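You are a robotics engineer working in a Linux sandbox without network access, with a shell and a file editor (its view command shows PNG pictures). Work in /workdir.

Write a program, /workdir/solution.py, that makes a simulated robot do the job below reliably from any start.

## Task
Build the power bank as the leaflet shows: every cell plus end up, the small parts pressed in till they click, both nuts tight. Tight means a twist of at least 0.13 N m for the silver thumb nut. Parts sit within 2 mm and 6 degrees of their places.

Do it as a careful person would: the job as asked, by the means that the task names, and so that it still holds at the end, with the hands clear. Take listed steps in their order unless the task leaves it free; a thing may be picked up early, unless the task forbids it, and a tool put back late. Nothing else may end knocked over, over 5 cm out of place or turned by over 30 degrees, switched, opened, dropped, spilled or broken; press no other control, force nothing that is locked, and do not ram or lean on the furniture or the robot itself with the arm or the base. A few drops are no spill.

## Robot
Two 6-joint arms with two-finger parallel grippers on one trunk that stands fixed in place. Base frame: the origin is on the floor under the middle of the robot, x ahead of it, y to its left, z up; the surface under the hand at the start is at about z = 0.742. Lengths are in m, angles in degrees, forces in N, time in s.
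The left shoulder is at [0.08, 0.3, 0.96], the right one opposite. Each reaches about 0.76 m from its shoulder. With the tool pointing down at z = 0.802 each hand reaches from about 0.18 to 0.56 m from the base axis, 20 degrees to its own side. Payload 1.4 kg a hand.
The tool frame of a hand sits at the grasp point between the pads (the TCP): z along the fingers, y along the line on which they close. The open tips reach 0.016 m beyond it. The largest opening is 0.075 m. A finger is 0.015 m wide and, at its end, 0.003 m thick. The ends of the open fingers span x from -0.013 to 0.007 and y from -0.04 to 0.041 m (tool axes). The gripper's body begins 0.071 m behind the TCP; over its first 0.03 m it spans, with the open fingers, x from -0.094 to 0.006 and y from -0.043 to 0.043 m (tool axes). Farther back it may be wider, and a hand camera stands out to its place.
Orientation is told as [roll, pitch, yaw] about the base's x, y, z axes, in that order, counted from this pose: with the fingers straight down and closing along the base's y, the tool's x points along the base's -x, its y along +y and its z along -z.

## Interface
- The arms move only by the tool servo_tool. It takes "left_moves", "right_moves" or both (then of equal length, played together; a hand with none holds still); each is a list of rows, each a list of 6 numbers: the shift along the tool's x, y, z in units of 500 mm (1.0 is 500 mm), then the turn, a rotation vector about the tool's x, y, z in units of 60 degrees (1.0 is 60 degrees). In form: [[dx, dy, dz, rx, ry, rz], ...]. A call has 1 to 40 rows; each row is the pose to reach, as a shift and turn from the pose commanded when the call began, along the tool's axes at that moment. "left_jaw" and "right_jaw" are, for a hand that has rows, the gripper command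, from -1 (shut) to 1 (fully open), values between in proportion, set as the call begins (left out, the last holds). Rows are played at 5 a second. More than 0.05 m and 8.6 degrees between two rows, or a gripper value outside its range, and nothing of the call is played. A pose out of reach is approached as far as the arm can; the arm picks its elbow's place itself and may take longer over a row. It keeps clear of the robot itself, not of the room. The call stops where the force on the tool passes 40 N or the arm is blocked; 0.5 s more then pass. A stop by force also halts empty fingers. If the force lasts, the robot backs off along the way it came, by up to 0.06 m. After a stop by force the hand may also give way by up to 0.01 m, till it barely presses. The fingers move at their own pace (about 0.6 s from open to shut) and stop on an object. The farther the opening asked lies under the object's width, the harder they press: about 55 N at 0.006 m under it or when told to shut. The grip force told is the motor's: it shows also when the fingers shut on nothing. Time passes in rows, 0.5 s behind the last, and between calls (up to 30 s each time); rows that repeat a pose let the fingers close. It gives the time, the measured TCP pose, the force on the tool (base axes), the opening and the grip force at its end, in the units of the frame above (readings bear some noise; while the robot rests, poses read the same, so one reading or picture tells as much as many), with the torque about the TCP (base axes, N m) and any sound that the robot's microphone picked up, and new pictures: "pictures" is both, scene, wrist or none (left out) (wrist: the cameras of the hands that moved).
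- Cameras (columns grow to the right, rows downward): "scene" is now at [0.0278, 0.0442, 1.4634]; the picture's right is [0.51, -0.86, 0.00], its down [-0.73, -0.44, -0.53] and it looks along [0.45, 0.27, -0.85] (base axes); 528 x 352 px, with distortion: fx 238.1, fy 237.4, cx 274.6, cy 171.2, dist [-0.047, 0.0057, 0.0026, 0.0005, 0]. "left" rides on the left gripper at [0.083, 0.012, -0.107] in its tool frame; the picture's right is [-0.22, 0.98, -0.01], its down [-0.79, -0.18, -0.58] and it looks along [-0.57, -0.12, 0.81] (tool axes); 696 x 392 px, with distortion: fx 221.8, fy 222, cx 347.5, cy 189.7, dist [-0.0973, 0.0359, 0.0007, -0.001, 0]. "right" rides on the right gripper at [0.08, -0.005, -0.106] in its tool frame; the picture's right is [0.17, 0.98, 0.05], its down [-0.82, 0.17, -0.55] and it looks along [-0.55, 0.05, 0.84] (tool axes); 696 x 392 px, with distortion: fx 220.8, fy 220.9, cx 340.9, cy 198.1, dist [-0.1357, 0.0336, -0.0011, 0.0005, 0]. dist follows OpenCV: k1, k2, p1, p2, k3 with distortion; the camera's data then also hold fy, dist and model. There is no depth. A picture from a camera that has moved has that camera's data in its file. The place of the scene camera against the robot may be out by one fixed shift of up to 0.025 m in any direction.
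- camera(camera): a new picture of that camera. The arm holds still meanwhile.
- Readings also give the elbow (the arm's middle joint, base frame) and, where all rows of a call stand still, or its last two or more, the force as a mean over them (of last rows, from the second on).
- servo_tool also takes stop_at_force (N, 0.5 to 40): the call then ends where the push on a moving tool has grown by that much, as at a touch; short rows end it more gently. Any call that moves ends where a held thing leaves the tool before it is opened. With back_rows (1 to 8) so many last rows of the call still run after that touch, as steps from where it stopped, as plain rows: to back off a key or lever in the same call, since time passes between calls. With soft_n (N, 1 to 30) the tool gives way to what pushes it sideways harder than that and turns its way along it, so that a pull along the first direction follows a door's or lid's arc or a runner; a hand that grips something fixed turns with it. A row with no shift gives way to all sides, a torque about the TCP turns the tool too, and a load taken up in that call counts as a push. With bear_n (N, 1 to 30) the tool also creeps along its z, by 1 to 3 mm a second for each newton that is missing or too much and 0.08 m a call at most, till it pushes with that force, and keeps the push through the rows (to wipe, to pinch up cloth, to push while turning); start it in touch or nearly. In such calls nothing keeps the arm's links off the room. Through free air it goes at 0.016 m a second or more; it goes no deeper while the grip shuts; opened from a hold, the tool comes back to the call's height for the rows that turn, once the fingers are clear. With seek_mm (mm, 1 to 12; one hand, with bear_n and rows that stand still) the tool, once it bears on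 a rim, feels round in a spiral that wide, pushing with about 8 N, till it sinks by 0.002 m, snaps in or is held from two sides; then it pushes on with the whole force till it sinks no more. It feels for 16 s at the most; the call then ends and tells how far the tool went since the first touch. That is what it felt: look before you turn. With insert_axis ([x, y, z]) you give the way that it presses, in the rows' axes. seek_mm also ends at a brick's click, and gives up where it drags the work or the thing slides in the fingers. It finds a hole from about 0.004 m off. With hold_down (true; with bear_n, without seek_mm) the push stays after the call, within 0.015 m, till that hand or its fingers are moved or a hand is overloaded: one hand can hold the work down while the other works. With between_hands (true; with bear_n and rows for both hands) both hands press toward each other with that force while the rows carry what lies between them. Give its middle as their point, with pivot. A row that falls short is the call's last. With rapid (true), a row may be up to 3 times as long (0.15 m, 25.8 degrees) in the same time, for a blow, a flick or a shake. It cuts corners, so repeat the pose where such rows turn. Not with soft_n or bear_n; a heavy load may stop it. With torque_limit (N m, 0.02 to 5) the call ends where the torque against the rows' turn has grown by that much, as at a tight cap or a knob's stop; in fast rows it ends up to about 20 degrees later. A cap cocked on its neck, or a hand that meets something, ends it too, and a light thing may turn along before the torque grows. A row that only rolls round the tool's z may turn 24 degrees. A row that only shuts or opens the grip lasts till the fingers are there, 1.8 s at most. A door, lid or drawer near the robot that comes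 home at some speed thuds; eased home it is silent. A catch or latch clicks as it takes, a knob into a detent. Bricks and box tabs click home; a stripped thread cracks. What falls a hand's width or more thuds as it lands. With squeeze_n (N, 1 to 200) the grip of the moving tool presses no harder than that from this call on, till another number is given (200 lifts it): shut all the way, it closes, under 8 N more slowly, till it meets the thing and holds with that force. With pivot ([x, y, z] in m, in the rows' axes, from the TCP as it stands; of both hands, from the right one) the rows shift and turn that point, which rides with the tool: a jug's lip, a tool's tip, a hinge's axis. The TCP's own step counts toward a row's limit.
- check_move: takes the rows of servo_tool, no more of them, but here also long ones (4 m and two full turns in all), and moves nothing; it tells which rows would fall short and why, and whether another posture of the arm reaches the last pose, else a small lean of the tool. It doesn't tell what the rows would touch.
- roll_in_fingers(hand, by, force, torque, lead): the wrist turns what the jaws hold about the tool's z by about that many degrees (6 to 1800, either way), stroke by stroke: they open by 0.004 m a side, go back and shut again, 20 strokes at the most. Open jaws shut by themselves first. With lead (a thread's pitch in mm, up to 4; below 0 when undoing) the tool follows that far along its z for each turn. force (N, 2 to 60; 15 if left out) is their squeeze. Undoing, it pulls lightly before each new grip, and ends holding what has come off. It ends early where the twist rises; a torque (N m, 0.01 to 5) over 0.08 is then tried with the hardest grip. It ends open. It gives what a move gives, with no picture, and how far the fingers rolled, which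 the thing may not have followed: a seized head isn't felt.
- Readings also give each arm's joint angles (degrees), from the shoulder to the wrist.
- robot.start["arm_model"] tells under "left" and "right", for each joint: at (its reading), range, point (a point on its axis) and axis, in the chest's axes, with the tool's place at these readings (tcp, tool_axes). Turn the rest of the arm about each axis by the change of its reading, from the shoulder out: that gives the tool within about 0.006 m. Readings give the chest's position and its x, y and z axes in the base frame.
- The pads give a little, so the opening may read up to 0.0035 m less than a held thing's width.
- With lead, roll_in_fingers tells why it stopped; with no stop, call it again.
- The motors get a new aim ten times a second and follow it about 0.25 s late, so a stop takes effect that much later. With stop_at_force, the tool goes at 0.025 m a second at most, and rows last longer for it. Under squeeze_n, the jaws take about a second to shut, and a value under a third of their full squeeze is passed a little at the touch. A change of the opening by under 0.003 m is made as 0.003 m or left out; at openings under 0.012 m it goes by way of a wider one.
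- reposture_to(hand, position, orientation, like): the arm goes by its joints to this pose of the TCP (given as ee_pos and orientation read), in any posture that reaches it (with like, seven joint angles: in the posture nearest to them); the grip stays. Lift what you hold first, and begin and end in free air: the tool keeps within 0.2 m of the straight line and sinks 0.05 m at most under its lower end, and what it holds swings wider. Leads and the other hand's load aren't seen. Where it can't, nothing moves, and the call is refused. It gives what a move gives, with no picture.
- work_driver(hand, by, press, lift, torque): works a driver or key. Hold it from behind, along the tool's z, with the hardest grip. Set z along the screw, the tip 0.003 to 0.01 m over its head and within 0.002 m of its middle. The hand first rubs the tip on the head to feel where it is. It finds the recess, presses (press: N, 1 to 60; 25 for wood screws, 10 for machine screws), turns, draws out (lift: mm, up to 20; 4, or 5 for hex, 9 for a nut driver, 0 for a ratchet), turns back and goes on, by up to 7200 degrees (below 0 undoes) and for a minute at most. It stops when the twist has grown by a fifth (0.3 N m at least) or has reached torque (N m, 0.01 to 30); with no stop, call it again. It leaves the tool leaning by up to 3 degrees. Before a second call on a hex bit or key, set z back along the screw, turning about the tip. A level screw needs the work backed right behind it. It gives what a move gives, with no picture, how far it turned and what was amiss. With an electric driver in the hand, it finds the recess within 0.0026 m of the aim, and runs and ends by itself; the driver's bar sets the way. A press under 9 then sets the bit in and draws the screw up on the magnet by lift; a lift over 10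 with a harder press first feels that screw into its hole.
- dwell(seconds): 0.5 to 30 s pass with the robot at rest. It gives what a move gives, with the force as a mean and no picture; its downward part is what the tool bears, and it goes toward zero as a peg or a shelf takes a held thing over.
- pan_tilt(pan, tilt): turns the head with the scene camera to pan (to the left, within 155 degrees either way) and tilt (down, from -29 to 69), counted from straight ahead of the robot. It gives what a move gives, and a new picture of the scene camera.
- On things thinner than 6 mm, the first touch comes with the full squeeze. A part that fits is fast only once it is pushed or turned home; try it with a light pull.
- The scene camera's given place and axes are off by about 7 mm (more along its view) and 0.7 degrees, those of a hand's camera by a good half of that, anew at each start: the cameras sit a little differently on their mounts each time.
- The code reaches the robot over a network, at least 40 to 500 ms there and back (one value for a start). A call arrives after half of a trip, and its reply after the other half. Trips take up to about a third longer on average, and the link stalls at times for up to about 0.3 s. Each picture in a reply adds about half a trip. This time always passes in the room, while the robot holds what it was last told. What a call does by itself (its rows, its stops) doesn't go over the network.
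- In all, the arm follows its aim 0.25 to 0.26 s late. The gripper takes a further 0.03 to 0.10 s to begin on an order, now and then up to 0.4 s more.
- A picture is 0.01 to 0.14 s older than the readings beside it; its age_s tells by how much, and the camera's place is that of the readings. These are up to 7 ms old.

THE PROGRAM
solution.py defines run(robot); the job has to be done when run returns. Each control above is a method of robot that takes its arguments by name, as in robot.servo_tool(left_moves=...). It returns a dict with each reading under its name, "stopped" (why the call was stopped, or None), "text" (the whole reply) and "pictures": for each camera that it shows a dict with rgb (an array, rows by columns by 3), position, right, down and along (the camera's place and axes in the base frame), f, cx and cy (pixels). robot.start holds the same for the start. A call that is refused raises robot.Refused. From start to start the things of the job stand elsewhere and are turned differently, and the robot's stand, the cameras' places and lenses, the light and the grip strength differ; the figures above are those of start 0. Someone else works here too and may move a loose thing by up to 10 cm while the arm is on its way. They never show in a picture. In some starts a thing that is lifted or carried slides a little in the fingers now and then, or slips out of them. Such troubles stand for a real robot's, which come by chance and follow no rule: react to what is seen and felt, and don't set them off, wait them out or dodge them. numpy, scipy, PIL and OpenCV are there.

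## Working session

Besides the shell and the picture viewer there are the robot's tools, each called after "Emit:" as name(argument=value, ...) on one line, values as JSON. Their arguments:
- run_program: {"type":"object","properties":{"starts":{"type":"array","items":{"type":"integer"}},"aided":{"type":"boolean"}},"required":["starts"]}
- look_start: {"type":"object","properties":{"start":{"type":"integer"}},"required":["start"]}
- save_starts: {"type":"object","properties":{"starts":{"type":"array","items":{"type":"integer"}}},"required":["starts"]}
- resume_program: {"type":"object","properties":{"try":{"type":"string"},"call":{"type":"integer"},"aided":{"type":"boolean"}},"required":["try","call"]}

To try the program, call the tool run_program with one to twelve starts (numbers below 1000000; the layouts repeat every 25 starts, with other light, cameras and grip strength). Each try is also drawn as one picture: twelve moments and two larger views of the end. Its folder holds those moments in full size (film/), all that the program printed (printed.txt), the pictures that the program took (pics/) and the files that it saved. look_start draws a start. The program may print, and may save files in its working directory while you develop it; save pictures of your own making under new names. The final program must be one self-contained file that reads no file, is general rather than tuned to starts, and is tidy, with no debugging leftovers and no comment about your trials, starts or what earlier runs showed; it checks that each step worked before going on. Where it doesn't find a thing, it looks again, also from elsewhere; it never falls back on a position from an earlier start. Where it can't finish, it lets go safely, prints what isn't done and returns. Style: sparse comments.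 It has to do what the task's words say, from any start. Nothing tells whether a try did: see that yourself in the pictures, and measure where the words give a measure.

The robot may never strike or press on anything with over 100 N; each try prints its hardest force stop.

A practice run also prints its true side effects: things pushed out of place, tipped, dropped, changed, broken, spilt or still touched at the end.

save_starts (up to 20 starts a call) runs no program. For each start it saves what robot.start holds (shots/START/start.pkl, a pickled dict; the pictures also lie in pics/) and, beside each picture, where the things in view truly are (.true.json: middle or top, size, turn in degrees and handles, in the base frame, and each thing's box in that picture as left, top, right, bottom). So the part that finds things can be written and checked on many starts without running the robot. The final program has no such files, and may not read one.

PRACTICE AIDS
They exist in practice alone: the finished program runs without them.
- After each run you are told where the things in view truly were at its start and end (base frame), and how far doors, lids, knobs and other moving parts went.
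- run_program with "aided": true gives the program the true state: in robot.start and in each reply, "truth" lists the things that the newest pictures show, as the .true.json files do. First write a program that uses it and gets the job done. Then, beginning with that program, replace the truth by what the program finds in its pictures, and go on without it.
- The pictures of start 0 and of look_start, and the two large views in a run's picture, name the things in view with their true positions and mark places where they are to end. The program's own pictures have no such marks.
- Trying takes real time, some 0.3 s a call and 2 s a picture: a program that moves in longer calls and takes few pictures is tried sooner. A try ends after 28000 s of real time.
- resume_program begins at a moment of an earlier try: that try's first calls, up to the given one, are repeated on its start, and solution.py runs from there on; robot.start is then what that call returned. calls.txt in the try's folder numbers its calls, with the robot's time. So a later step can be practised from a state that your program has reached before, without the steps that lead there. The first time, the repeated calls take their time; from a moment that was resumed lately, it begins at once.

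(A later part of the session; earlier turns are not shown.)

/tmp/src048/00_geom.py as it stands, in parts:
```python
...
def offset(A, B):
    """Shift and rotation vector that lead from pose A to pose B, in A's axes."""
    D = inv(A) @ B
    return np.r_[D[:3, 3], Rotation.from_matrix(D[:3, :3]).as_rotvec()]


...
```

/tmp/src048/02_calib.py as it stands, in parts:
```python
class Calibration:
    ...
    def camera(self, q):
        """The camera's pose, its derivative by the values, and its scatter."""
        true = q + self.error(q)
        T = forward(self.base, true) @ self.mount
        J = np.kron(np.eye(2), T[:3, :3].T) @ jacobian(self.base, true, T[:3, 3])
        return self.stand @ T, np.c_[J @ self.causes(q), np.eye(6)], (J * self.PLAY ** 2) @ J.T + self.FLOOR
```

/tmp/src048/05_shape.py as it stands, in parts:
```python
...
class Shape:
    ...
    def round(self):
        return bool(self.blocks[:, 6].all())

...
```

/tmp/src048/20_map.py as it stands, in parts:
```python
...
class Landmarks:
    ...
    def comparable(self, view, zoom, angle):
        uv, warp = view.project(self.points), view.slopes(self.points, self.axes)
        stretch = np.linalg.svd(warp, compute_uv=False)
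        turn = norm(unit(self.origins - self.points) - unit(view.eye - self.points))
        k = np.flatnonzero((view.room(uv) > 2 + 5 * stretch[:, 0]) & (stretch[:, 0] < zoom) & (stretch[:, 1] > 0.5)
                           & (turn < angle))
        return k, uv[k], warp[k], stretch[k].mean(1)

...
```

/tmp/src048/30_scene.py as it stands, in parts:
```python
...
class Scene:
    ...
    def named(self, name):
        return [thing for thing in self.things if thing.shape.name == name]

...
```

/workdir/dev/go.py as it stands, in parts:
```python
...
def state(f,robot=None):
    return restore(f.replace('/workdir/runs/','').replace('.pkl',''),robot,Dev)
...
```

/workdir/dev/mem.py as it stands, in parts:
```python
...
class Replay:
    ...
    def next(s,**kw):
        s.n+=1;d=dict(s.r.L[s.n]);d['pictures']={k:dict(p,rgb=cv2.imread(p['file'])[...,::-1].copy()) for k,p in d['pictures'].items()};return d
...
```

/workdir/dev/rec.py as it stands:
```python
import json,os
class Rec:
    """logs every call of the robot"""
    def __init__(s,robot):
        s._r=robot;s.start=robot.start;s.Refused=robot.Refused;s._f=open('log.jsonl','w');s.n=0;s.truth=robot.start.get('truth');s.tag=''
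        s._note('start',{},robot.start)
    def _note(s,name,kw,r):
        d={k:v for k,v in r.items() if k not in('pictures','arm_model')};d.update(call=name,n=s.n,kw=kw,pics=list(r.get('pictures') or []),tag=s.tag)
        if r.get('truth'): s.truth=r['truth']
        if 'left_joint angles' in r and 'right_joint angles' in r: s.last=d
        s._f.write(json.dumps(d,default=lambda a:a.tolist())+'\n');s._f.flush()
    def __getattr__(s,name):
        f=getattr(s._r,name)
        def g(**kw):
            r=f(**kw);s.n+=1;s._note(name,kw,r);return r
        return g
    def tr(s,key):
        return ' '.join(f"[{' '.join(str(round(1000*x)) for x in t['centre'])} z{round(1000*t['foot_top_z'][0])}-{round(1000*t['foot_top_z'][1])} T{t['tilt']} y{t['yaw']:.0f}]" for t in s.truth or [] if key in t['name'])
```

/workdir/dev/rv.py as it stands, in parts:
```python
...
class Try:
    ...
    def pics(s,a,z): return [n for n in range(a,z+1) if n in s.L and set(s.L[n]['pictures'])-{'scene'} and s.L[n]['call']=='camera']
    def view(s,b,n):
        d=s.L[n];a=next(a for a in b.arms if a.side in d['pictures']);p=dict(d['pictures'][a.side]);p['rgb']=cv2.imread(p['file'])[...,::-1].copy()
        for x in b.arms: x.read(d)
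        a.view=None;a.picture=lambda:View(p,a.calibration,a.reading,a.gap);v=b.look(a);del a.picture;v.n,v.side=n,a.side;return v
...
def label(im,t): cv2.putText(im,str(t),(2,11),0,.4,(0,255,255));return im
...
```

```bash
cd /workdir; cat src/02_calib.py src/10_view.py src/20_map.py
```

```text
class Calibration:
    """Where a hand and its camera truly are for given joint readings."""

    PLAY = DEG * np.array([0.12, 0.05, 0.05, 0.08, 0.1, 0.1])
    FLOOR = np.diag(np.repeat([0.3 * MM, 0.04 * DEG], 3) ** 2)

    def __init__(self, base, mount):
        self.base, self.given_mount = base, mount
        # Per joint: offset, sag per newton metre, backlash. Then the camera's place on its bracket.
        self.prior = DEG * np.r_[np.zeros(6), 0, 0.05, 0.05, 0.2, 0.3, 0.3, np.zeros(3), 0.1, 0.08, 0.05, np.zeros(6)]
        self.spread = np.r_[DEG * np.r_[np.full(6, 3.0), np.repeat([0.03, 0.2], 3), np.repeat([0.01, 0.1], 3)],
                            np.repeat([3.5 * MM, 0.25 * DEG], 3)]
        self.values, self.cov = self.prior.copy(), np.diag(self.spread ** 2)
        self.last_lesson, self.white, self.stand = np.zeros(6), np.full(3, 150.0), np.eye(4)

    @property
    def mount(self):
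        return self.given_mount @ nudge(self.values[18:])

    def causes(self, q):
        load = gravity_torque(self.base, q + self.values[:6])
        return np.c_[np.eye(6), np.diag(load), np.diag(np.tanh(load / [1, 1, 1, 0.05, 0.05, 0.02]))]

    def error(self, q):
        return self.causes(q) @ self.values[:18]

    def camera(self, q):
        """The camera's pose, its derivative by the values, and its scatter."""
        true = q + self.error(q)
        T = forward(self.base, true) @ self.mount
        J = np.kron(np.eye(2), T[:3, :3].T) @ jacobian(self.base, true, T[:3, 3])
        return self.stand @ T, np.c_[J @ self.causes(q), np.eye(6)], (J * self.PLAY ** 2) @ J.T + self.FLOOR


# ---------------------------------------------------------------- pictures

class Lens:
    def __init__(self, picture):
        self.f = np.array([picture["f"], picture.get("fy", picture["f"])])
        self.centre = np.array([picture["cx"], picture["cy"]])
        self.dist = [float(k) for k in picture.get("dist", np.zeros(5))]
        self.size = np.array(picture["rgb"].shape[1::-1])
        self.radii = np.linspace(1e-6, 4, 2000)
        self.bent = np.maximum.accumulate(self.radii * self.radial(self.radii ** 2))

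    def limit(self):
        return min(self.radii[self.bent.argmax()], 3) ** 2

    def radial(self, rr):
        k1, k2, _, _, k3 = self.dist
        return 1 + rr * (k1 + rr * (k2 + rr * k3))

    def project(self, points):
        depth = np.maximum(points[..., 2], 1e-4)
        x, y = points[..., 0] / depth, points[..., 1] / depth
        rr = np.minimum(x * x + y * y, self.limit)
        gain, (p1, p2) = self.radial(rr), self.dist[2:4]
        gain = gain + np.clip(2 * (p1 * y + p2 * x), -0.1, 0.1)
        uv = np.stack([x * gain + p2 * rr, y * gain + p1 * rr], -1) * self.f + self.centre
        return np.clip(uv, -9000, 9000)

    def rays(self, uv):
        aim = (uv - self.centre) / self.f
        for _ in range(4):
            r = norm(aim)[..., None] + 1e-9
            rays = np.concatenate([aim * np.interp(r, self.bent, self.radii) / r, np.ones_like(r)], -1)
            aim = aim + (uv - self.project(rays)) / self.f
        return rays


def camera_pose(picture):
    R = np.array([picture["right"], picture["down"], picture["along"]], float).T
    return pose(Rotation.from_matrix(R).as_matrix(), picture["position"])


def sample(image, uv, mode=cv2.INTER_LINEAR):
    flat = np.asarray(uv, np.float32).reshape(-1, 2)
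    grid = np.zeros((len(flat) // 1024 + 1, 1024, 2), np.float32)
    grid.reshape(-1, 2)[:len(flat)] = flat
    values = cv2.remap(image, grid, None, mode, borderMode=cv2.BORDER_REPLICATE)
    return values.reshape((-1,) + image.shape[2:])[:len(flat)].reshape(uv.shape[:-1] + image.shape[2:])


# Ranges of hue, saturation and lightness, with the table as the measure of grey.
COLOURS = {"pink": (-25, 28, 0.22, 0.85, 0.3, 2), "green": (145, 197, 0.2, 0.8, 0.25, 2),
           "teal": (195, 235, 0.3, 2, 0.05, 0.7), "mat": (200, 250, 0.3, 2, 0.5, 2), "blue": (205, 265, 0.3, 2, 0.15, 1),
           "yellow": (68, 100, 0.5, 4, 0.5, 3), "red": (10, 50, 0.62, 4, 0.25, 3), "wood": (40, 78, 0.25, 0.9, 0.35, 1.4),
           "black": (-90, 270, 0, 0.35, 0, 0.6), "dim": (-90, 270, 0, 0.35, 0, 1), "white": (-90, 270, 0, 0.25, 0.45, 9),
           "table": (-90, 270, 0, 0.18, 0.55, 1.6)}


class View:
    def __init__(self, picture, calibration=None, q=None, gap=0.0):
        self.rgb = np.ascontiguousarray(picture["rgb"], np.uint8)
        self.lens, self.calibration, self.q, self.gap = Lens(picture), calibration, q, gap
        self.T = calibration.camera(q)[0] if calibration else camera_pose(picture)
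        self.hands = np.zeros((0, len(FACES), 4))
        self.mask_hand(9)

    @property
    def eye(self):
        return self.T[:3, 3]

    @property
    def tool(self):
        return self.T @ inv(self.calibration.mount)

    def mask_hand(self, margin=0):
        """Keeps for each pixel its distance from the own hand and from the picture's border."""
        free = np.zeros(self.rgb.shape[:2], np.uint8)
        free[1:-1, 1:-1] = 1
        for hull in hand_hulls(self.gap) if self.calibration else []:
            dense = (hull[:, None, None] + hull[:, None] + hull).reshape(-1, 3) / 3
            outline = cv2.convexHull(self.project(apply(self.tool, dense)).round().astype(np.int32))
            cv2.fillConvexPoly(free, outline, 0)
            cv2.polylines(free, [outline], True, 0, 2 * margin + 1)
        self.free = np.minimum(cv2.distanceTransform(free, cv2.DIST_L2, 3), 255).astype(np.uint8)

    def project(self, points):
        return self.lens.project((points - self.eye) @ self.T[:3, :3])

    def rays(self, uv):
        return self.lens.rays(np.asarray(uv, float)) @ self.T[:3, :3].T

    def on_level(self, uv, z):
        rays = self.rays(uv)
        return self.eye + rays * ((z - self.eye[2]) / np.minimum(rays[..., 2], -1e-3))[..., None]

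    def room(self, uv):
        return sample(self.free, uv, cv2.INTER_NEAREST)

    def grey(self, blur=0.6):
        return cv2.GaussianBlur(cv2.cvtColor(self.rgb, cv2.COLOR_RGB2GRAY).astype(np.float32), (0, 0), blur)

    def slopes(self, points, steps):
        """How far the pixels of the points move for each of the given small steps."""
        points = points[..., None, :]
        return self.project(points + steps / 2) - self.project(points - steps / 2)

    @property
    @functools.lru_cache(8)
    def tone(self):
        return cv2.GaussianBlur(self.rgb / self.calibration.white.astype("f"), (0, 0), 0.5)

    def colours(self):
        red, green, blue = np.log(self.tone + 0.06).transpose(2, 0, 1)
        saturation, hue = cv2.cartToPolar(red - green, (red + green) / 2 - blue, angleInDegrees=True)
        values = np.dstack([(hue + 90) % 360 - 90, saturation, self.tone.max(2)])
        masks = {name: cv2.inRange(values, np.float32(span[::2]), np.float32(span[1::2])) > 0
                 for name, span in COLOURS.items()}
        masks["white"] &= cv2.morphologyEx(green, cv2.MORPH_TOPHAT, np.ones((45, 45))) > np.where(green > -0.2, 0.12, 0.45)
        masks["dim"] &= cv2.morphologyEx(green, cv2.MORPH_BLACKHAT, np.ones((15, 15))) > 0.25
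        return sum(mask.astype(np.uint16) << k for k, mask in enumerate(masks.values()))

    def shows(self, colour, uv):
        return sample(self.colours, uv, cv2.INTER_NEAREST) >> list(COLOURS).index(colour) & 1

    def edge_field(self, blur):
        """Nearness to edges, as vectors of twice their angle."""
        return self.blurred_edges(2 ** int(np.clip(np.round(np.log2(blur + 0.1)), 0, 3)))

    @functools.lru_cache(20)
    def blurred_edges(self, blur):
        if blur > 1:
            return cv2.GaussianBlur(self.blurred_edges(1), (0, 0), (blur ** 2 - 1) ** 0.5) * blur ** 0.85
        dx, dy = (cv2.Scharr(self.tone, cv2.CV_32F, a, 1 - a, scale=1 / 32) for a in (1, 0))
        field = np.dstack([cv2.transform(a, np.ones((1, 3))) for a in (dx * dx - dy * dy, 2 * dx * dy)])
        power, angle = cv2.cartToPolar(field[..., 0], field[..., 1])
        contrast = np.sqrt(power) / (cv2.transform(self.tone, np.ones((1, 3)) / 3) + 0.25)
        ridge = cv2.Canny(*(a.astype(np.int16) for a in cv2.polarToCart(5000 * np.sqrt(power), angle / 2)), 1, 1, L2gradient=True)
        plain = np.clip((contrast - 0.01 - 1.5 * np.median(contrast[::4, ::4])) / 0.06, 0, 1)
        field *= ((ridge > 0) * (self.free > 1) * plain / (power + 1e-9))[..., None]
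        return cv2.GaussianBlur(field, (0, 0), 1) * 2.5


def balance_white(views, level):
    grid = np.array(list(itertools.product(np.arange(0.3, 0.65, 0.01), np.arange(-0.4, 0.55, 0.01), [level])))
    for calibration in {view.calibration for view in views}:
        pixels = [(view, view.project(grid)) for view in views if view.calibration is calibration]
        colours = np.concatenate([sample(view.rgb, uv[view.room(uv) > 0]) for view, uv in pixels]) + 1.0
        grey = norm(unit(colours) - np.median(unit(colours), axis=0)) < 0.04
        calibration.white = np.median(colours[grey], axis=0)


# ---------------------------------------------------------------- landmarks

PATCH = np.array([(u, v) for v in range(-5, 6) for u in range(-5, 6) if u * u + v * v <= 29], np.float32)


def standardise(values):
    values = values - values.mean(-1, keepdims=True)
    return values / (np.sqrt(np.einsum("...k,...k", values, values))[..., None] + 1e-3)


def reprojection(T, points, rays):
    """Angular errors of sightings, and their derivatives by the camera's twist."""
    local = ((points - T[..., :3, 3])[:, None] @ T[..., :3, :3])[:, 0]
    local[:, 2] = np.maximum(local[:, 2], 0.02)
    flat = local[:, :2] / local[:, 2:]
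    J = np.concatenate([np.tile(np.eye(2), (len(flat), 1, 1)), -flat[..., None]], 2) / local[:, 2:, None]
    return flat - rays[:, :2], np.concatenate([-J, J @ skew(local)], 2)


def block_rows(blocks, columns, count):
    return sparse.bsr_matrix((blocks, columns, np.arange(len(blocks) + 1)),
                             shape=(len(blocks) * blocks.shape[1], count * blocks.shape[2]))


def adjust(views, points, sightings, tolerances):
    """Bundle adjustment of the views, the points and the calibration of both arms."""
    seen_in, seen, rays = sightings
    calibrations = list(dict.fromkeys(view.calibration for view in views))
    count, f = 6 * len(views), np.array([view.lens.f[0] for view in views])[seen_in]
    slots = {c: count + 24 * k + np.arange(24) for k, c in enumerate(calibrations)}
    for tolerance in tolerances:
        T = np.array([view.T for view in views])[seen_in]
        error, J = reprojection(T, points[seen], rays)
        pixels = norm(error) * f
        weight = (f / max(0.4, tolerance) / np.hypot(1, pixels / tolerance))[:, None]
        by_point = -J[..., :3] @ np.swapaxes(T[:, :3, :3], 1, 2) * weight[..., None]
        A, B = block_rows(J * weight[..., None], seen_in, len(views)), block_rows(by_point, seen, len(points))
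        firmness = np.tile(1e3 * np.eye(3), (len(points), 1, 1))
        np.add.at(firmness, seen, np.swapaxes(by_point, 1, 2) @ by_point)
        scatter = np.linalg.inv(firmness)
        V, W, r = block_rows(scatter, np.arange(len(points)), len(points)), A.T @ B, (error * weight).ravel()
        H = np.pad((A.T @ A - W @ V @ W.T).toarray(), (0, 24 * len(slots)))
        g = np.pad(A.T @ r - W @ (V @ (B.T @ r)), (0, 24 * len(slots)))
        for k, view in enumerate(views):
            expected, G, cov = view.calibration.camera(view.q)
            at, D = np.r_[6 * k + np.arange(6), slots[view.calibration]], np.c_[np.eye(6), -G]
            H[np.ix_(at, at)] += D.T @ np.linalg.solve(cov, D)
            g[at] += D.T @ np.linalg.solve(cov, offset(expected, view.T))
        for c, at in slots.items():
            H[at, at] += c.spread ** -2
            g[at] += (c.values - c.prior) / c.spread ** 2
        cov = np.linalg.inv(H)
        step = -cov @ g
        points = points - (V @ (B.T @ r + W.T @ step[:count])).reshape(-1, 3)
        for view, twist in zip(views, step[:count].reshape(-1, 6)):
            view.T = view.T @ nudge(twist)
        for c, at in slots.items():
            c.values, c.cov = c.values + step[at], cov[np.ix_(at, at)]
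    return points, scatter, pixels


def table_features(view, level):
    """SIFT features of the view as it would look from straight above."""
    height, pitch = view.eye[2] - level, 1.4 * MM
    span = np.arange(-1.9 * height, 1.9 * height, pitch)
    grid = np.stack(np.broadcast_arrays(span, span[:, None], -height), -1) + view.eye
    uv = view.project(grid)
    usable = ((view.room(uv) > 4) & (norm(grid - view.eye) < 2.15 * height)).astype(np.uint8)
    x, y, w, h = cv2.boundingRect(usable)
    crop = np.s_[y:y + h, x:x + w]
    flat = sample(cv2.cvtColor(view.rgb, cv2.COLOR_RGB2GRAY), uv[crop], cv2.INTER_CUBIC)
    flat = cv2.convertScaleAbs(flat, alpha=140 / max(np.median(flat[usable[crop] > 0]), 20))
    finder = cv2.SIFT_create(600, contrastThreshold=0.02, enable_precise_upscale=True)
    keys, codes = finder.detectAndCompute(flat, usable[crop])
    if len(keys) < 10:
        return None
    points = grid[y, x] + pitch * np.array([(*key.pt, 0) for key in keys])
    return points, unit(codes), np.array([key.angle for key in keys]) * DEG, view.lens.rays(view.project(points))


def rough_alignment(views):
    """Calibrates the arms from features on the table, and returns the table's height."""
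    features = [table_features(view, TABLE_GUESS) for view in views]
    seen_in, rays, points = [], [], []
    for (i, a), (j, b) in itertools.combinations([item for item in enumerate(features) if item[1]], 2):
        cost = 2 - 2 * a[1] @ b[1].T
        cost[(norm(a[0][:, None] - b[0]) > 0.14) | (abs(wrap(a[2][:, None] - b[2])) > 30 * DEG)] = 2
        best, ranked = cost.argmin(1), np.partition(cost, 1, axis=1)
        mine = np.flatnonzero((cost.argmin(0)[best] == np.arange(len(best)))
                              & (ranked[:, 0] < np.minimum(0.55 * ranked[:, 1], 0.15)))
        if len(mine) < 8:
            continue
        agree = cv2.estimateAffine2D(a[0][mine, :2] / MM, b[0][best[mine], :2] / MM, ransacReprojThreshold=8)[1]
        for k in mine[agree.ravel() > 0] if agree.sum() >= 8 else []:
            seen_in += [i, j]
            rays += [a[3][k], b[3][best[k]]]
            points.append((a[0][k] + b[0][best[k]]) / 2)
    if len(points) < 100:
        raise Trouble("the hand cameras see too little of the table")
    sightings = np.array(seen_in), np.arange(len(rays)) // 2, np.array(rays)
    points, _, pixels = adjust(views, np.array(points), sightings, (30, 15, 8, 4, 2, 1, 1, 0.5, 0.5, 0.5))
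    heights = points[pixels[::2] < 0.7, 2]
    return np.percentile(heights[abs(heights - TABLE_GUESS) < 0.035], 25)


class Landmarks:
    """Small flat patches of the room, by which each new picture is placed."""

    FIELDS = "points", "axes", "patches", "origins", "scatter"

    def __init__(self):
        self.points, self.axes, self.patches = np.zeros((0, 3)), np.zeros((0, 2, 3)), np.zeros((0, 3, len(PATCH)), "f")
        self.origins, self.scatter = np.zeros((0, 3)), np.zeros((0, 3, 3))

    def keep(self, chosen):
        for name in self.FIELDS:
            setattr(self, name, getattr(self, name)[chosen])

    def extend(self, view, others, normal, depths):
        """Adds the corners of the view that other views show on one of the planes normal . x = depth."""
        grey, free = view.grey(), (view.free > 7).astype(np.uint8)
        for u, v in view.project(self.points[self.comparable(view, 1.5, 35 * DEG)[0]]).astype(int):
            cv2.circle(free, (int(u), int(v)), 6, 0, -1)
        strength = cv2.cornerMinEigenVal(grey / np.median(grey), 5) * free
        v, u = np.nonzero((strength == cv2.dilate(strength, np.ones((7, 7)))) & (strength > 3e-4))
        uv = np.c_[u, v][np.argsort(-strength[v, u])[:250]].astype(np.float32)
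        rays = view.rays(uv[:, None] + [[0, 0], [1, 0], [0, 1]])
        steep = unit(rays[:, 0]) @ normal < -0.3
        uv, rays = uv[steep], rays[steep]
        spots = view.eye + (rays / (rays @ normal)[..., None])[:, None] * (depths - view.eye @ normal)[:, None, None]
        points, axes = spots[:, :, 0], spots[:, :, 1:] - spots[:, :, :1]
        around = uv[:, None] + PATCH
        patch, votes = standardise(sample(grey, around)), np.zeros(points.shape[:2])
        for other in others:
            at = other.project(points)
            k = (other.room(at) > 6) & (norm(unit(points - view.eye) - unit(points - other.eye)) > 0.08)
            grid = at[k][:, None].astype("f") + PATCH @ other.slopes(points[k], axes[k]).astype("f")
            likeness = np.einsum("nk,nk->n", standardise(sample(other.grey(), grid)), patch[np.nonzero(k)[0]])
            votes[k] += np.maximum(likeness - 0.75, 0)
        best = np.arange(len(uv)), votes.argmax(1)
        points, axes = points[best], axes[best]
        good = (votes[best] > 0.33) & (norm(points - view.eye) < 0.65)
        gradients = [standardise(sample(grey, around + d)) - standardise(sample(grey, around - d)) for d in np.eye(2) / 2]
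        new = (points, axes, np.stack([patch] + gradients, 1), np.tile(view.eye, (len(uv), 1)),
               np.tile(np.eye(3) * MM ** 2, (len(uv), 1, 1)))
        for name, values in zip(self.FIELDS, new):
            setattr(self, name, np.concatenate([getattr(self, name), values[good]]))

    def comparable(self, view, zoom, angle):
        uv, warp = view.project(self.points), view.slopes(self.points, self.axes)
        stretch = np.linalg.svd(warp, compute_uv=False)
        turn = norm(unit(self.origins - self.points) - unit(view.eye - self.points))
        k = np.flatnonzero((view.room(uv) > 2 + 5 * stretch[:, 0]) & (stretch[:, 0] < zoom) & (stretch[:, 1] > 0.5)
                           & (turn < angle))
        return k, uv[k], warp[k], stretch[k].mean(1)

    def match(self, view, reach=0):
        """The landmarks that the view shows, with their pixels and the uncertainty of these."""
        k, start, warp, zoom = self.comparable(view, 3.5, 65 * DEG)
        blurs = view.grey(), view.grey(1.3), view.grey(2.2)
        stack, level = np.concatenate(blurs), np.digitize(zoom, (1.4, 2.2))[:, None] * [0, len(view.rgb)]
        grid, (patch, gradients) = PATCH @ warp.astype("f"), np.split(self.patches[k], [1], axis=1)

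        def seen(at):
            return standardise(sample(stack, (at + level).astype("f")[:, None] + grid))

        shifts = 2.0 * np.array(list(itertools.product(range(-reach, reach + 1), repeat=2)))
        uv = start + shifts[np.argmax([(seen(start + d) * patch[:, 0]).sum(1) for d in shifts], axis=0)]
        softness = np.linalg.inv(gradients @ np.swapaxes(gradients, 1, 2) + 1e-4 * np.eye(2))
        for _ in range(7):
            step = (patch - seen(uv)[:, None]) @ np.swapaxes(gradients, 1, 2) @ softness
            uv = uv + (np.clip(step, -1, 1) @ warp)[:, 0]
        likeness = (seen(uv) * patch[:, 0]).sum(1)
        good = (likeness > 0.92) & (norm(uv - start) < 3 + 2 * reach)
        cov = np.swapaxes(warp, 1, 2) @ softness @ warp * (0.1 * (1.01 - likeness))[:, None, None] + 0.02 * np.eye(2)
        return k[good], uv[good], cov[good]

    def refine(self, views):
        found = [self.match(view) for view in views]
        seen_in = np.concatenate([np.full(len(k), i) for i, (k, _, _) in enumerate(found)])
        seen = np.concatenate([k for k, _, _ in found])
        rays = np.concatenate([view.lens.rays(uv) for view, (_, uv, _) in zip(views, found)])
        self.points, self.scatter, pixels = adjust(views, self.points, (seen_in, seen, rays), (1, 0.5, 0.3, 0.3))
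        close, total = (np.bincount(seen, w, len(self.points)) for w in (pixels < 0.5, None))
        self.keep((close >= 3) & (close >= 0.7 * total))
        trace("refine", len(self.points), len(seen), np.percentile(pixels, [50, 90]), np.bincount(seen_in).min())

    def resect(self, view, expected, prior, first_reach):
        view.T = expected
        for reach, tolerances in ((first_reach, np.geomspace(6 * first_reach, 2, 3 + first_reach // 2)), (0, (2, 1.5, 1.5))):
            k, uv, cov = self.match(view, reach)
            points = self.points[k]
            J = np.swapaxes(view.slopes(points, MM * view.T[:3, :3].T), 1, 2) / MM
            by_point = J @ view.T[:3, :3].T
            whiten = np.linalg.inv(np.linalg.cholesky(cov + by_point @ self.scatter[k] @ np.swapaxes(by_point, 1, 2)))
            J = whiten @ np.concatenate([-J, J @ skew(apply(inv(view.T), points))], 2)
            for tolerance in tolerances:
                error = (whiten @ (view.project(points) - uv)[..., None])[..., 0]
                weight = 1 / (1 + (norm(error) / tolerance) ** 2)
                A = (J * weight[:, None, None]).reshape(-1, 6)
                pull = A.T @ (error * weight[:, None]).ravel() + prior @ offset(expected, view.T)
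                view.cov = np.linalg.inv(A.T @ A + prior)
                view.T = view.T @ nudge(-view.cov @ pull)
        view.support = weight.sum()
        return view.support, view.T, view.cov

    def place(self, view):
        """Sets the view's pose, and lets its arm's calibration learn from it."""
        c = view.calibration
        expected, G, play = c.camera(view.q)
        prior = np.linalg.inv(play + G @ c.cov @ G.T)
        near = self.resect(view, expected, prior, 2)
        move = offset(expected, view.T)
        if near[0] < 40 or move @ prior @ move > 25:
            if self.resect(view, expected, prior / 25, 9 if near[0] < 40 else 2)[0] > max(1.07 * near[0] + 0.5, 5):
                return
        view.support, view.T, view.cov = near
        if norm(view.q - c.last_lesson) > 8 * DEG:
            gain = c.cov @ G.T @ prior
            c.values = c.values + gain @ offset(expected, view.T)
            c.cov, c.last_lesson = c.cov - gain @ (G @ c.cov - view.cov @ gain.T), view.q
```

```bash
cd /workdir; cat src/25_fit.py; dev/r <<'E'
t=Try('048.209');b=t.state(1251)
ims=[]
for n in t.pics(1251,1312)[:12]:
    d=t.L[n];side=next(iter(set(d['pictures'])-{'scene'}));im=cv2.imread(d['pictures'][side]['file'])
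    ims.append(label(cv2.resize(im,None,fx=.66,fy=.66,interpolation=cv2.INTER_AREA),f'{n}{side[0]}'))
out(ims)
E
```

```text
# ---------------------------------------------------------------- fitting shapes to pictures

def nudges(twists):
    return pose(Rotation.from_rotvec(twists[:, 3:]).as_matrix(), twists[:, :3])


def blockers(view, thing, others):
    """The solids of all that may stand between the camera and the thing."""
    sight, planes = thing.middle - view.eye, [view.hands]
    for other in others:
        along = np.clip((other.middle - view.eye) @ sight / (sight @ sight), 0, 1)
        if other is not thing and norm(view.eye + along * sight - other.middle) < other.radius + along * thing.radius:
            planes.append(other.shape.planes(other.T) - [0, 0, 0, 0.3 * MM])
    return np.concatenate(planes)


def outline(view, thing, others):
    """The edge points that the view should show, in the thing's frame, with their directions and weights."""
    points, tangents, weights = thing.shape.edges_seen(thing.T, view.eye)
    world = apply(thing.T, points)
    k = (view.room(view.project(world)) > 1) & ~hidden(view.eye, world, blockers(view, thing, others))
    return points[k], tangents[k], weights[k]


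def across(view, T, points, tangents):
    uv = view.project(apply(T, points))
    along = unit(view.project(apply(T, points + 0.2 * MM * tangents)) - uv)
    return uv, along[..., ::-1] * [1, -1]


def edge_offsets(view, T, points, tangents, reach):
    """For each edge point: its pixel, the normal there, and how far along it the picture's edge lies."""
    uv, normals = across(view, T, points, tangents)
    along, steps = normals[:, ::-1] * [1, -1], np.arange(-reach - 1, reach + 1.1, 0.5)
    taps = uv[:, None, None] + steps[:, None, None] * normals[:, None, None] + [[-1], [0], [1]] * along[:, None, None]
    colours = sample(view.tone, taps, cv2.INTER_CUBIC)
    profile = colours.mean(2)
    slope = norm(profile[:, 2:] - profile[:, :-2])
    before, peak, after, steps = slope[:, :-2], slope[:, 1:-1], slope[:, 2:], steps[2:-2]
    contrast = peak / (profile[:, 2:-2].mean(2) + 0.25)
    valid = (peak > before) & (peak >= after) & (contrast > 0.03)
    valid &= peak > 0.7 * norm(colours[:, 2:-2, 2] - colours[:, 2:-2, 0])
    # A picture's edge belongs to the nearest of the shape's edges.
    apart = points - points[:, None]
    lengthwise = (apart * tangents[:, None]).sum(-1)
    gaps = uv @ normals.T - (uv * normals).sum(1)
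    beside = ((abs(uv @ along.T - (uv * along).sum(1)) < 2.5).T & (abs(normals @ normals.T) > 0.9)
              & (norm(apart) ** 2 - lengthwise ** 2 > (0.9 * MM) ** 2))
    left, right = (np.where(beside & (side * gaps.T > 0), side * gaps.T, 99).min(1, initial=99) for side in (-1, 1))
    merit = valid * contrast / (contrast + 0.1) * np.exp(-(steps / reach) ** 2)
    merit *= (steps > -left[:, None] / 2) & (steps < right[:, None] / 2)
    k = np.arange(len(uv)), merit.argmax(1)
    found = steps[k[1]] + 0.25 * (after[k] - before[k]) / np.maximum(2 * peak[k] - after[k] - before[k], 1e-6)
    sureness = (merit[k] > 0) * contrast[k] / (contrast[k] + 0.06)
    return uv, normals, np.where(merit[k] > 0, found, 0), sureness, np.clip(np.minimum(left, right) / 2 - 0.8, 0.05, 1)


def fit(things, views, others=(), reaches=(3, 2, 1.5), loose_views=False, rescale=False):
    """Moves the things, and the views if they are loose, within their doubt till the edges agree."""
    bodies = list(things) + (list(views) if loose_views else [])
    starts, size = [body.T for body in bodies], 6 * len(bodies)
    prior = linalg.block_diag(*[np.linalg.inv(body.cov) for body in bodies], 1e3 if rescale else 1e14)
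    for reach in reaches:
        groups = []
        for thing, view in itertools.product(things, views):
            points, tangents, weights = outline(view, thing, {*others, *things})
            if len(points) > 3:
                uv, normals, found, sureness, plain = edge_offsets(view, thing.T, points, tangents, reach)
                groups.append((thing, view, points / thing.shape.scale, uv + normals * found[:, None], normals,
                               weights * plain, sureness))
        for _ in range(3):
            H = prior.copy()
            g = prior @ np.r_[np.concatenate([offset(start, body.T) for start, body in zip(starts, bodies)]), 0]
            tally = {thing: np.array([0, 1e-9]) for thing in things}
            for thing, view, points, goals, normals, weights, sureness in groups:
                world = apply(thing.T, points * thing.shape.scale)
                error = ((view.project(world) - goals) * normals).sum(1)
                pull = (view.slopes(world, MM * np.eye(3)) @ normals[..., None])[..., 0] / MM
                J = np.zeros((len(error), size + 1))
                J[:, -1] = (pull * (world - thing.T[:3, 3])).sum(1)
                for body, sign in ((thing, 1), (view, -1))[:1 + loose_views]:
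                    own, k = sign * pull @ body.T[:3, :3], 6 * bodies.index(body)
                    J[:, k:k + 6] = np.c_[own, np.cross(apply(inv(body.T), world), own)]
                w = weights * sureness / (1 + (3 * error / reach) ** 2)
                w /= 0.25 ** 2 * (1 + w.sum() / 40)
                H, g = H + (J.T * w) @ J, g + (J.T * w) @ error
                tally[thing] += (weights * (sureness > 0) * (abs(error) < 0.8)).sum(), weights.sum()
            step = -np.linalg.solve(H, g)
            for body, twist in zip(bodies, step[:size].reshape(-1, 6)):
                body.T = body.T @ nudge(twist)
            for shape in {thing.shape for thing in things} if rescale else ():
                shape.scale *= 1 + step[-1]
    for k, thing in enumerate(things):
        thing.agreement, thing.seen = tally[thing][0] / tally[thing][1], tally[thing][1]
        thing.scatter = np.sqrt(np.diag(np.linalg.inv(H))[6 * k:6 * k + 6])


def likeness(thing, views, others, colour_weight=0.8):
    """A function that rates poses near the thing's present one by edges and colours."""
    sights = []
    for view in views:
        planes, spots = blockers(view, thing, others), {}
        for colour, points in thing.shape.spots_seen(thing.T, view.eye).items():
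            world = apply(thing.T, points)
            shown = (view.room(view.project(world)) > 0) & ~hidden(view.eye, world, planes)
            if shown.any():
                spots[colour] = points[shown]
        points, tangents, weights = outline(view, thing, others)
        few = np.s_[::len(points) // 90 + 1]
        sights.append((view, points[few], tangents[few], weights[few] ** 2, spots))

    def rate(poses, slack):
        edges, total, colours = np.zeros(len(poses)), 8.0, collections.defaultdict(list)
        for view, points, tangents, weights, spots in sights:
            uv, normals = across(view, poses, points, tangents)
            x, y = normals[..., 0], normals[..., 1]
            field = sample(view.edge_field(slack * view.lens.f[0] / norm(thing.middle - view.eye)), uv)
            edges += np.clip(field[..., 0] * (x * x - y * y) + field[..., 1] * 2 * x * y, 0, 1) @ weights
            total += weights.sum()
            for colour, points in spots.items():
                colours[colour].append(view.shows(colour, view.project(apply(poses, points))))
        shares = [(shown.sum(1) + 1) / (shown.shape[1] + 1.3) for shown in map(np.hstack, colours.values())] or [0]
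        return edges / total * (1 - colour_weight * (1 - np.prod(shares, axis=0) ** (1 / len(shares))))

    return rate


def search(thing, views, others=(), count=200, colour_weight=0.8):
    """Finds the best pose within the thing's doubt, from coarse to fine, and returns its rating."""
    rate, root = likeness(thing, views, others, colour_weight), np.linalg.cholesky(thing.cov)
    slack = max(norm(root[:3]).max(), 0.7 * thing.radius * norm(root[3:]).max())
    best, spread = np.zeros((1, 6)), 1.0
    while True:
        trials = np.r_[best, best[RANDOM.integers(len(best), size=count)] + spread * RANDOM.normal(size=(count, 6))]
        ratings = rate(thing.T @ nudges(trials @ root.T), 0.6 * slack * spread)
        best = trials[np.argsort(0.003 * norm(trials) ** 2 - ratings)[:count // 20]]
        spread *= 0.55
        if slack * spread < 0.3 * MM:
            break
    thing.T = thing.T @ nudge(root @ best[0])
    return rate(thing.T[None], 0)[0]


def anchor(view, thing, others):
    """Corrects the pose of a view that shows few landmarks by a thing whose place is known."""
    trial, seen = Thing(thing.shape, thing.T), inv(thing.T) @ view.T
    trial.cov = adjoint(seen) @ view.cov @ adjoint(seen).T * (1 + 20 / (1 + view.support))
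    if view.support < 12 and search(trial, [view], others, 400) > 0.3:
        view.T = thing.T @ inv(trial.T) @ view.T
    fit([Thing(thing.shape, thing.T).doubt(0.2, 0.1, 0.01, 0.2)], [view], others, loose_views=True)


def best_views(views, thing, count):
    box = thing.corners
    worth = np.array([(view.room(view.project(box)) > 0).mean() ** 2 * view.lens.f[0] / norm(view.eye - thing.middle)
                      for view in views])
    ways, chosen = unit(np.array([view.eye for view in views]) - thing.middle), []
    while len(chosen) < count and worth.max() > 0:
        chosen.append(views[worth.argmax()])
        worth = worth * np.minimum(norm(ways - ways[worth.argmax()]) / 0.6, 1) ** 0.3
    return chosen


def polarity(cell, views, others):
    """Votes for the cell's top being its plus end, which has a reddish spot in a white ring; the other end is plain."""
    shifts, votes = np.array(list(itertools.product(np.arange(-2, 2.1, 0.8), repeat=3))) * [1, 1, 2], 0.0
    for view, end in itertools.product(views, (1, -1)):
        pattern = np.r_[1.2 * compass(4), 5.7 * compass(8)] + (32.5 + 32.5 * end) * UP
        disc, discs = (apply(cell.T, cell.shape.scale * (pattern + by)) for by in (0, shifts[:, None]))
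        size = end * unit(view.eye - disc[0]) @ cell.T[:3, 2] * view.lens.f[0] * MM / norm(view.eye - disc[0])
        if size > 0.42 and view.room(view.project(disc)).all() and not hidden(view.eye, disc, blockers(view, cell, others)).any():
            tint = np.log(sample(view.tone, view.project(discs)) + 0.06) @ [1, -1.5, 0]
            votes += end * size * np.clip(10 * (tint[:, :4].mean(1) - tint[:, 4:].max(1)).max() - 1.7, -1, 2)
    return votes
```

View /workdir/v/a.png

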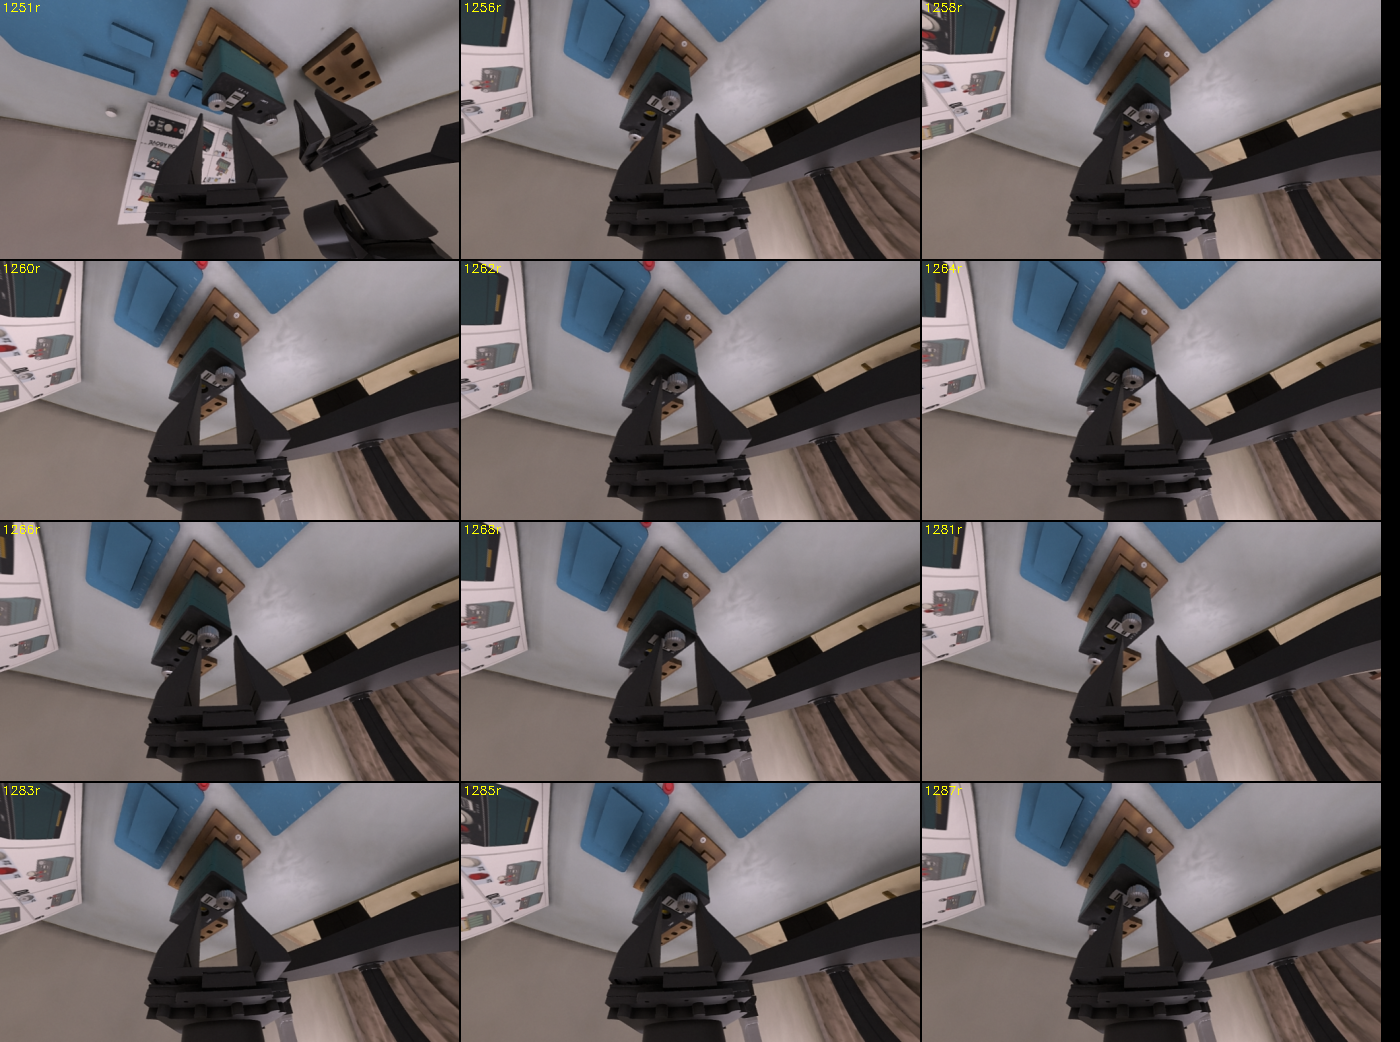

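```bash
cd /workdir; grep -n "def show" -A25 dev/go.py | head -60; dev/r <<'E'
t=Try('048.209');b=t.state(1251)
top=b.scene.named('top plate')[0];b.focus=top
ims=[]
for n in t.pics(1251,1312)[:12]:
    v=t.view(b,n);a=b.arms[1]
    e,G,play=a.calibration.camera(v.q)
    cov=play+G@a.calibration.cov@G.T
    k=b.scene.landmarks.comparable(v,3.5,65*DEG)[0]
    print(n,round(v.support,1),len(k),(offset(e,v.T)/np.repeat([MM,DEG],3)).round(1),(np.sqrt(np.diag(cov))/np.repeat([MM,DEG],3)).round(2),(v.q/DEG).round())
E
```

```text
1251 168.1 482 [-1.1  0.4  2.6 -0.2 -0.1 -0.1] [0.9  0.5  0.46 0.12 0.15 0.12] [29. 41. 67. 42.  5. 11.]
1256 31.3 153 [ 7.4  6.4 15.1 -0.2  0.9 -0.1] [0.51 0.8  1.01 0.11 0.14 0.15] [ 27.  62.  28.  80. -15. -87.]
1258 9.6 168 [ 1.8  5.8 14.8 -0.9  2.2  0. ] [0.51 0.83 1.04 0.11 0.14 0.15] [ 26.  69.  16.  81. -15. -87.]
1260 0.0 166 [ 5.8  8.6  9.5 -0.4  1.9  0.7] [0.51 0.83 1.02 0.11 0.14 0.15] [ 26.  68.  20.  81. -14. -87.]
1262 0.2 169 [ 0.4 -0.  -1.1 -0.  -0.1  0.1] [0.51 0.82 1.01 0.11 0.14 0.15] [ 26.  67.  24.  81. -15. -87.]
1264 0.2 142 [-0.4  0.4  1.   0.   0.1 -0.1] [0.51 0.81 1.01 0.11 0.14 0.15] [ 27.  66.  26.  81. -15. -87.]
1266 0.1 138 [-0.2  0.4  1.1  0.   0.1 -0. ] [0.51 0.81 1.   0.11 0.14 0.15] [ 28.  65.  27.  81. -15. -87.]
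1268 1.2 159 [-0.8  0.9  0.7  0.   0.  -0.2] [0.51 0.82 1.   0.11 0.14 0.15] [ 27.  66.  24.  81. -14. -87.]
1281 25.5 141 [ 6.1  6.6 14.9 -0.1  1.  -0.1] [0.51 0.8  1.   0.11 0.14 0.15] [ 28.  62.  29.  79. -15. -86.]
1283 0.0 158 [ 4.1  9.5 15.  -0.2  2.3  0.5] [0.51 0.82 1.03 0.11 0.14 0.15] [ 26.  68.  19.  81. -15. -87.]
1285 0.0 205 [ 0.1 -0.  -1.8 -0.  -0.2 -0. ] [0.5  0.83 1.04 0.11 0.14 0.15] [ 26.  70.  16.  81. -15. -86.]
1287 0.1 120 [ 2.9 11.5 13.9 -1.1  1.8 -0.7] [0.51 0.82 1.01 0.11 0.14 0.15] [ 28.  67.  24.  81. -15. -87.]
```

```bash
cd /workdir; dev/r <<'E'
t=Try('048.209')
print(t.marks)
for a0,z in ((964,1055),(1210,1283)):
  for n in t.pics(a0,z):
    if n%3 and n<1250: continue
    b=t.state(n)
    v=t.view(b,n);a=next(a for a in b.arms if a.side==v.side)
    if a.side=='left':continue
    e,G,play=a.calibration.camera(v.q)
    dq=np.linalg.solve(G[:,:6],offset(e,v.T))/DEG
    print(n,round(v.support),(offset(e,v.T)/np.repeat([MM,DEG],3)).round(1),((v.T-e)[:3,3]/MM).round(1),dq.round(1),(v.q/DEG).round())
for n in 60,500,964,1251:
    c=t.state(n).arms[1].calibration
    print(n,(c.values[:18]/DEG).round(2),(c.values[18:21]/MM).round(1))
E
```

```text
[45, 52, 60, 67, 76, 118, 132, 181, 197, 240, 249, 283, 292, 350, 360, 409, 417, 471, 474, 481, 491, 545, 547, 554, 558, 565, 576, 596, 611, 632, 642, 673, 683, 710, 728, 731, 742, 750, 762, 890, 908, 928, 964, 974, 1037, 1210, 1223, 1251, 1642, 1738, 1818, 1837, 2416]
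969 0 [-0.3  0.2 -0.1 -0.  -0.  -0.1] [ 0.2 -0.2  0.3] [-0. -0. -0. -0. -0. -0.] [-14.  37. 107.  21. -34. -77.]
978 328 [-2.6  0.6  0.4 -0.2 -0.  -0.1] [ 1.8 -1.9  0.4] [-0.3 -0.  -0.1 -0.1 -0.1 -0.2] [36. 48. 63. 28.  1.  2.]
987 311 [-2.6 -0.7  0.6  0.  -0.1 -0. ] [ 1.7 -1.9 -0.9] [-0.3  0.2 -0.1 -0.1 -0.1 -0.2] [36. 46. 68. 23.  1.  3.]
993 309 [-2.2 -0.5  0.9 -0.   0.  -0. ] [ 1.7 -1.5 -0.8] [-0.2  0.2 -0.1 -0.1 -0.1 -0.2] [36. 46. 68. 23.  1.  3.]
999 313 [-2.  -0.5  0.8  0.   0.1 -0.1] [ 1.6 -1.4 -0.7] [-0.2  0.2 -0.2 -0.  -0.1 -0.3] [36. 46. 68. 23.  1.  3.]
1014 254 [-1.6 -0.7 -0.6  0.   0.   0. ] [ 0.4 -1.7 -0.8] [-0.2 -0.   0.2 -0.2 -0.2 -0.1] [ 36.  36.  96. -10.   4.   2.]
1020 256 [-1.  -0.8 -0.8  0.   0.   0.2] [-0.1 -1.2 -0.9] [-0.2 -0.   0.3 -0.2 -0.3  0. ] [ 36.  35.  96. -11.   4.   2.]
1026 252 [-0.9 -1.5 -1.   0.2  0.1  0.2] [-0.3 -1.2 -1.5] [-0.2  0.1  0.2 -0.1 -0.3  0. ] [ 36.  35.  96. -11.   4.   2.]
1032 317 [-1.8  0.1  0.4 -0.1  0.1 -0.1] [ 1.3 -1.3 -0. ] [-0.2  0.  -0.  -0.1 -0.1 -0.3] [36. 43. 75. 16.  3.  2.]
1212 18 [-2.   1.8  0.6 -0.1 -0.2  0.2] [ 1.5 -2.   1.2] [-0.4 -0.2  0.1  0.  -0.1 -0.1] [ 37.  28. 112.  14.  11.  30.]
1218 12 [-2.   0.7  0.2 -0.1  0.   0. ] [ 0.6 -2.   0.5] [-0.3 -0.2  0.2 -0.1 -0.1 -0.3] [ 37.  32. 115.  10.  12.  30.]
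1227 161 [ 2.3 -0.  -0.2 -0.1  0.2 -0.2] [-0.8  2.2  0.1] [ 0.3 -0.  -0.1 -0.   0.1  0. ] [29. 46. 59. 48.  4. 10.]
1236 129 [ 1.5 -0.4 -0.   0.   0.2 -0.1] [-0.6  1.4 -0.2] [ 0.2  0.1 -0.1  0.   0.   0. ] [28. 47. 60. 47.  4. 10.]
1251 168 [-1.1  0.4  2.6 -0.2 -0.1 -0.1] [ 2.7 -0.4 -0.9] [-0.2  0.5 -0.6 -0.   0.1 -0.1] [29. 41. 67. 42.  5. 11.]
1256 31 [ 7.4  6.4 15.1 -0.2  0.9 -0.1] [-12.8  12.1  -3.7] [ 1.8 -7.6 15.6 -7.8 -0.2  1. ] [ 27.  62.  28.  80. -15. -87.]
1258 10 [ 1.8  5.8 14.8 -0.9  2.2  0. ] [-6.9 13.9 -4.1] [  1.5 -10.9  22.8 -10.6  -0.9  -0.2] [ 26.  69.  16.  81. -15. -87.]
1260 0 [ 0.9  7.6 14.9 -0.8  3.   0. ] [-6.6 15.1 -2.9] [ 1.7  1.4 -2.6  3.1 -0.9 -0.7] [ 26.  68.  20.  81. -14. -87.]
1262 0 [ 0.4 -0.  -1.1 -0.  -0.1  0.1] [-0.1 -1.   0.6] [-0.1 -0.  -0.1  0.1  0.   0.1] [ 26.  67.  24.  81. -15. -87.]
1264 0 [-0.4  0.4  1.   0.   0.1 -0.1] [-0.   1.1 -0.3] [ 0.1  0.2 -0.3  0.1  0.   0. ] [ 27.  66.  26.  81. -15. -87.]
1266 0 [-0.2  0.4  1.1  0.   0.1 -0. ] [-0.3  1.1 -0.4] [ 0.1 -0.   0.1 -0.   0.  -0. ] [ 28.  65.  27.  81. -15. -87.]
1268 1 [-0.8  0.9  0.7  0.   0.  -0.2] [0.3 1.3 0.2] [ 0.1  0.2 -0.4  0.1  0.  -0. ] [ 27.  66.  24.  81. -14. -87.]
1281 26 [ 6.1  6.6 14.9 -0.1  1.  -0.1] [-11.7  12.5  -3.3] [ 1.8 -5.9 12.1 -6.1 -0.1  0.9] [ 28.  62.  29.  79. -15. -86.]
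1283 0 [ 4.8  9.8 14.2 -0.1  2.2 -0.4] [-10.6  14.4  -0.6] [  1.9 -13.7  27.6 -13.   -0.1  -0.1] [ 26.  68.  19.  81. -15. -87.]
60 [-3.67  1.37 -1.58  6.69 -0.42  1.74  0.    0.01  0.05 -0.3   0.31  0.31  0.    0.   -0.    0.34  0.1   0.12] [3.1 1.1 8.5]
500 [-3.71  1.01 -1.63  6.78 -0.49  1.63  0.    0.04  0.06 -0.1   0.31  0.3   0.    0.   -0.    0.3   0.08  0.07] [3.1 0.5 7.4]
964 [-3.69  0.71 -1.74  6.84 -0.52  1.67  0.    0.06  0.09 -0.05  0.34  0.3   0.    0.   -0.    0.26  0.05  0.08] [ 3.5 -0.3  7.8]
1251 [-3.72  0.72 -1.77  6.81 -0.52  1.63  0.    0.05  0.1  -0.06  0.38  0.3   0.    0.   -0.    0.26  0.06  0.09] [ 3.5 -0.2  7.9]
```

```bash
cd /workdir; dev/r <<'E'
t=Try('048.209')
for a0,z in ((1037,1055),(1080,1092),(1180,1190)):
  for n in t.pics(a0,z):
    b=t.state(n)
    v=t.view(b,n);a=next(a for a in b.arms if a.side==v.side)
    if a.side=='left':continue
    e,G,play=a.calibration.camera(v.q)
    dq=np.linalg.solve(G[:,:6],offset(e,v.T))/DEG
    print(n,round(v.support),(offset(e,v.T)/np.repeat([MM,DEG],3)).round(1),((v.T-e)[:3,3]/MM).round(1),dq.round(1),(v.q/DEG).round())
for n in range(1251,1270):
    d=t.L[n];print(n,d['call'],round(d['time'],1),d['right_force'],d['right_ft_torque'],d['right_joint angles'],[ (k,p.get('age_s')) for k,p in d['pictures'].items()])
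E
```

```text
1037 340 [-1.1 -0.9  0.9 -0.1  0.1 -0.1] [ 1.2 -0.5 -1.1] [-0.1  0.2 -0.  -0.2 -0.1 -0.2] [36. 42. 71. 20.  2.  2.]Traceback (most recent call last):
  File "/tmp/r_21233.py", line 13, in <module>
    d=t.L[n];print(n,d['call'],round(d['time'],1),d['right_force'],d['right_ft_torque'],d['right_joint angles'],[ (k,p.get('age_s')) for k,p in d['pictures'].items()])
                                     ~^^^^^^^^
KeyError: 'time'
```

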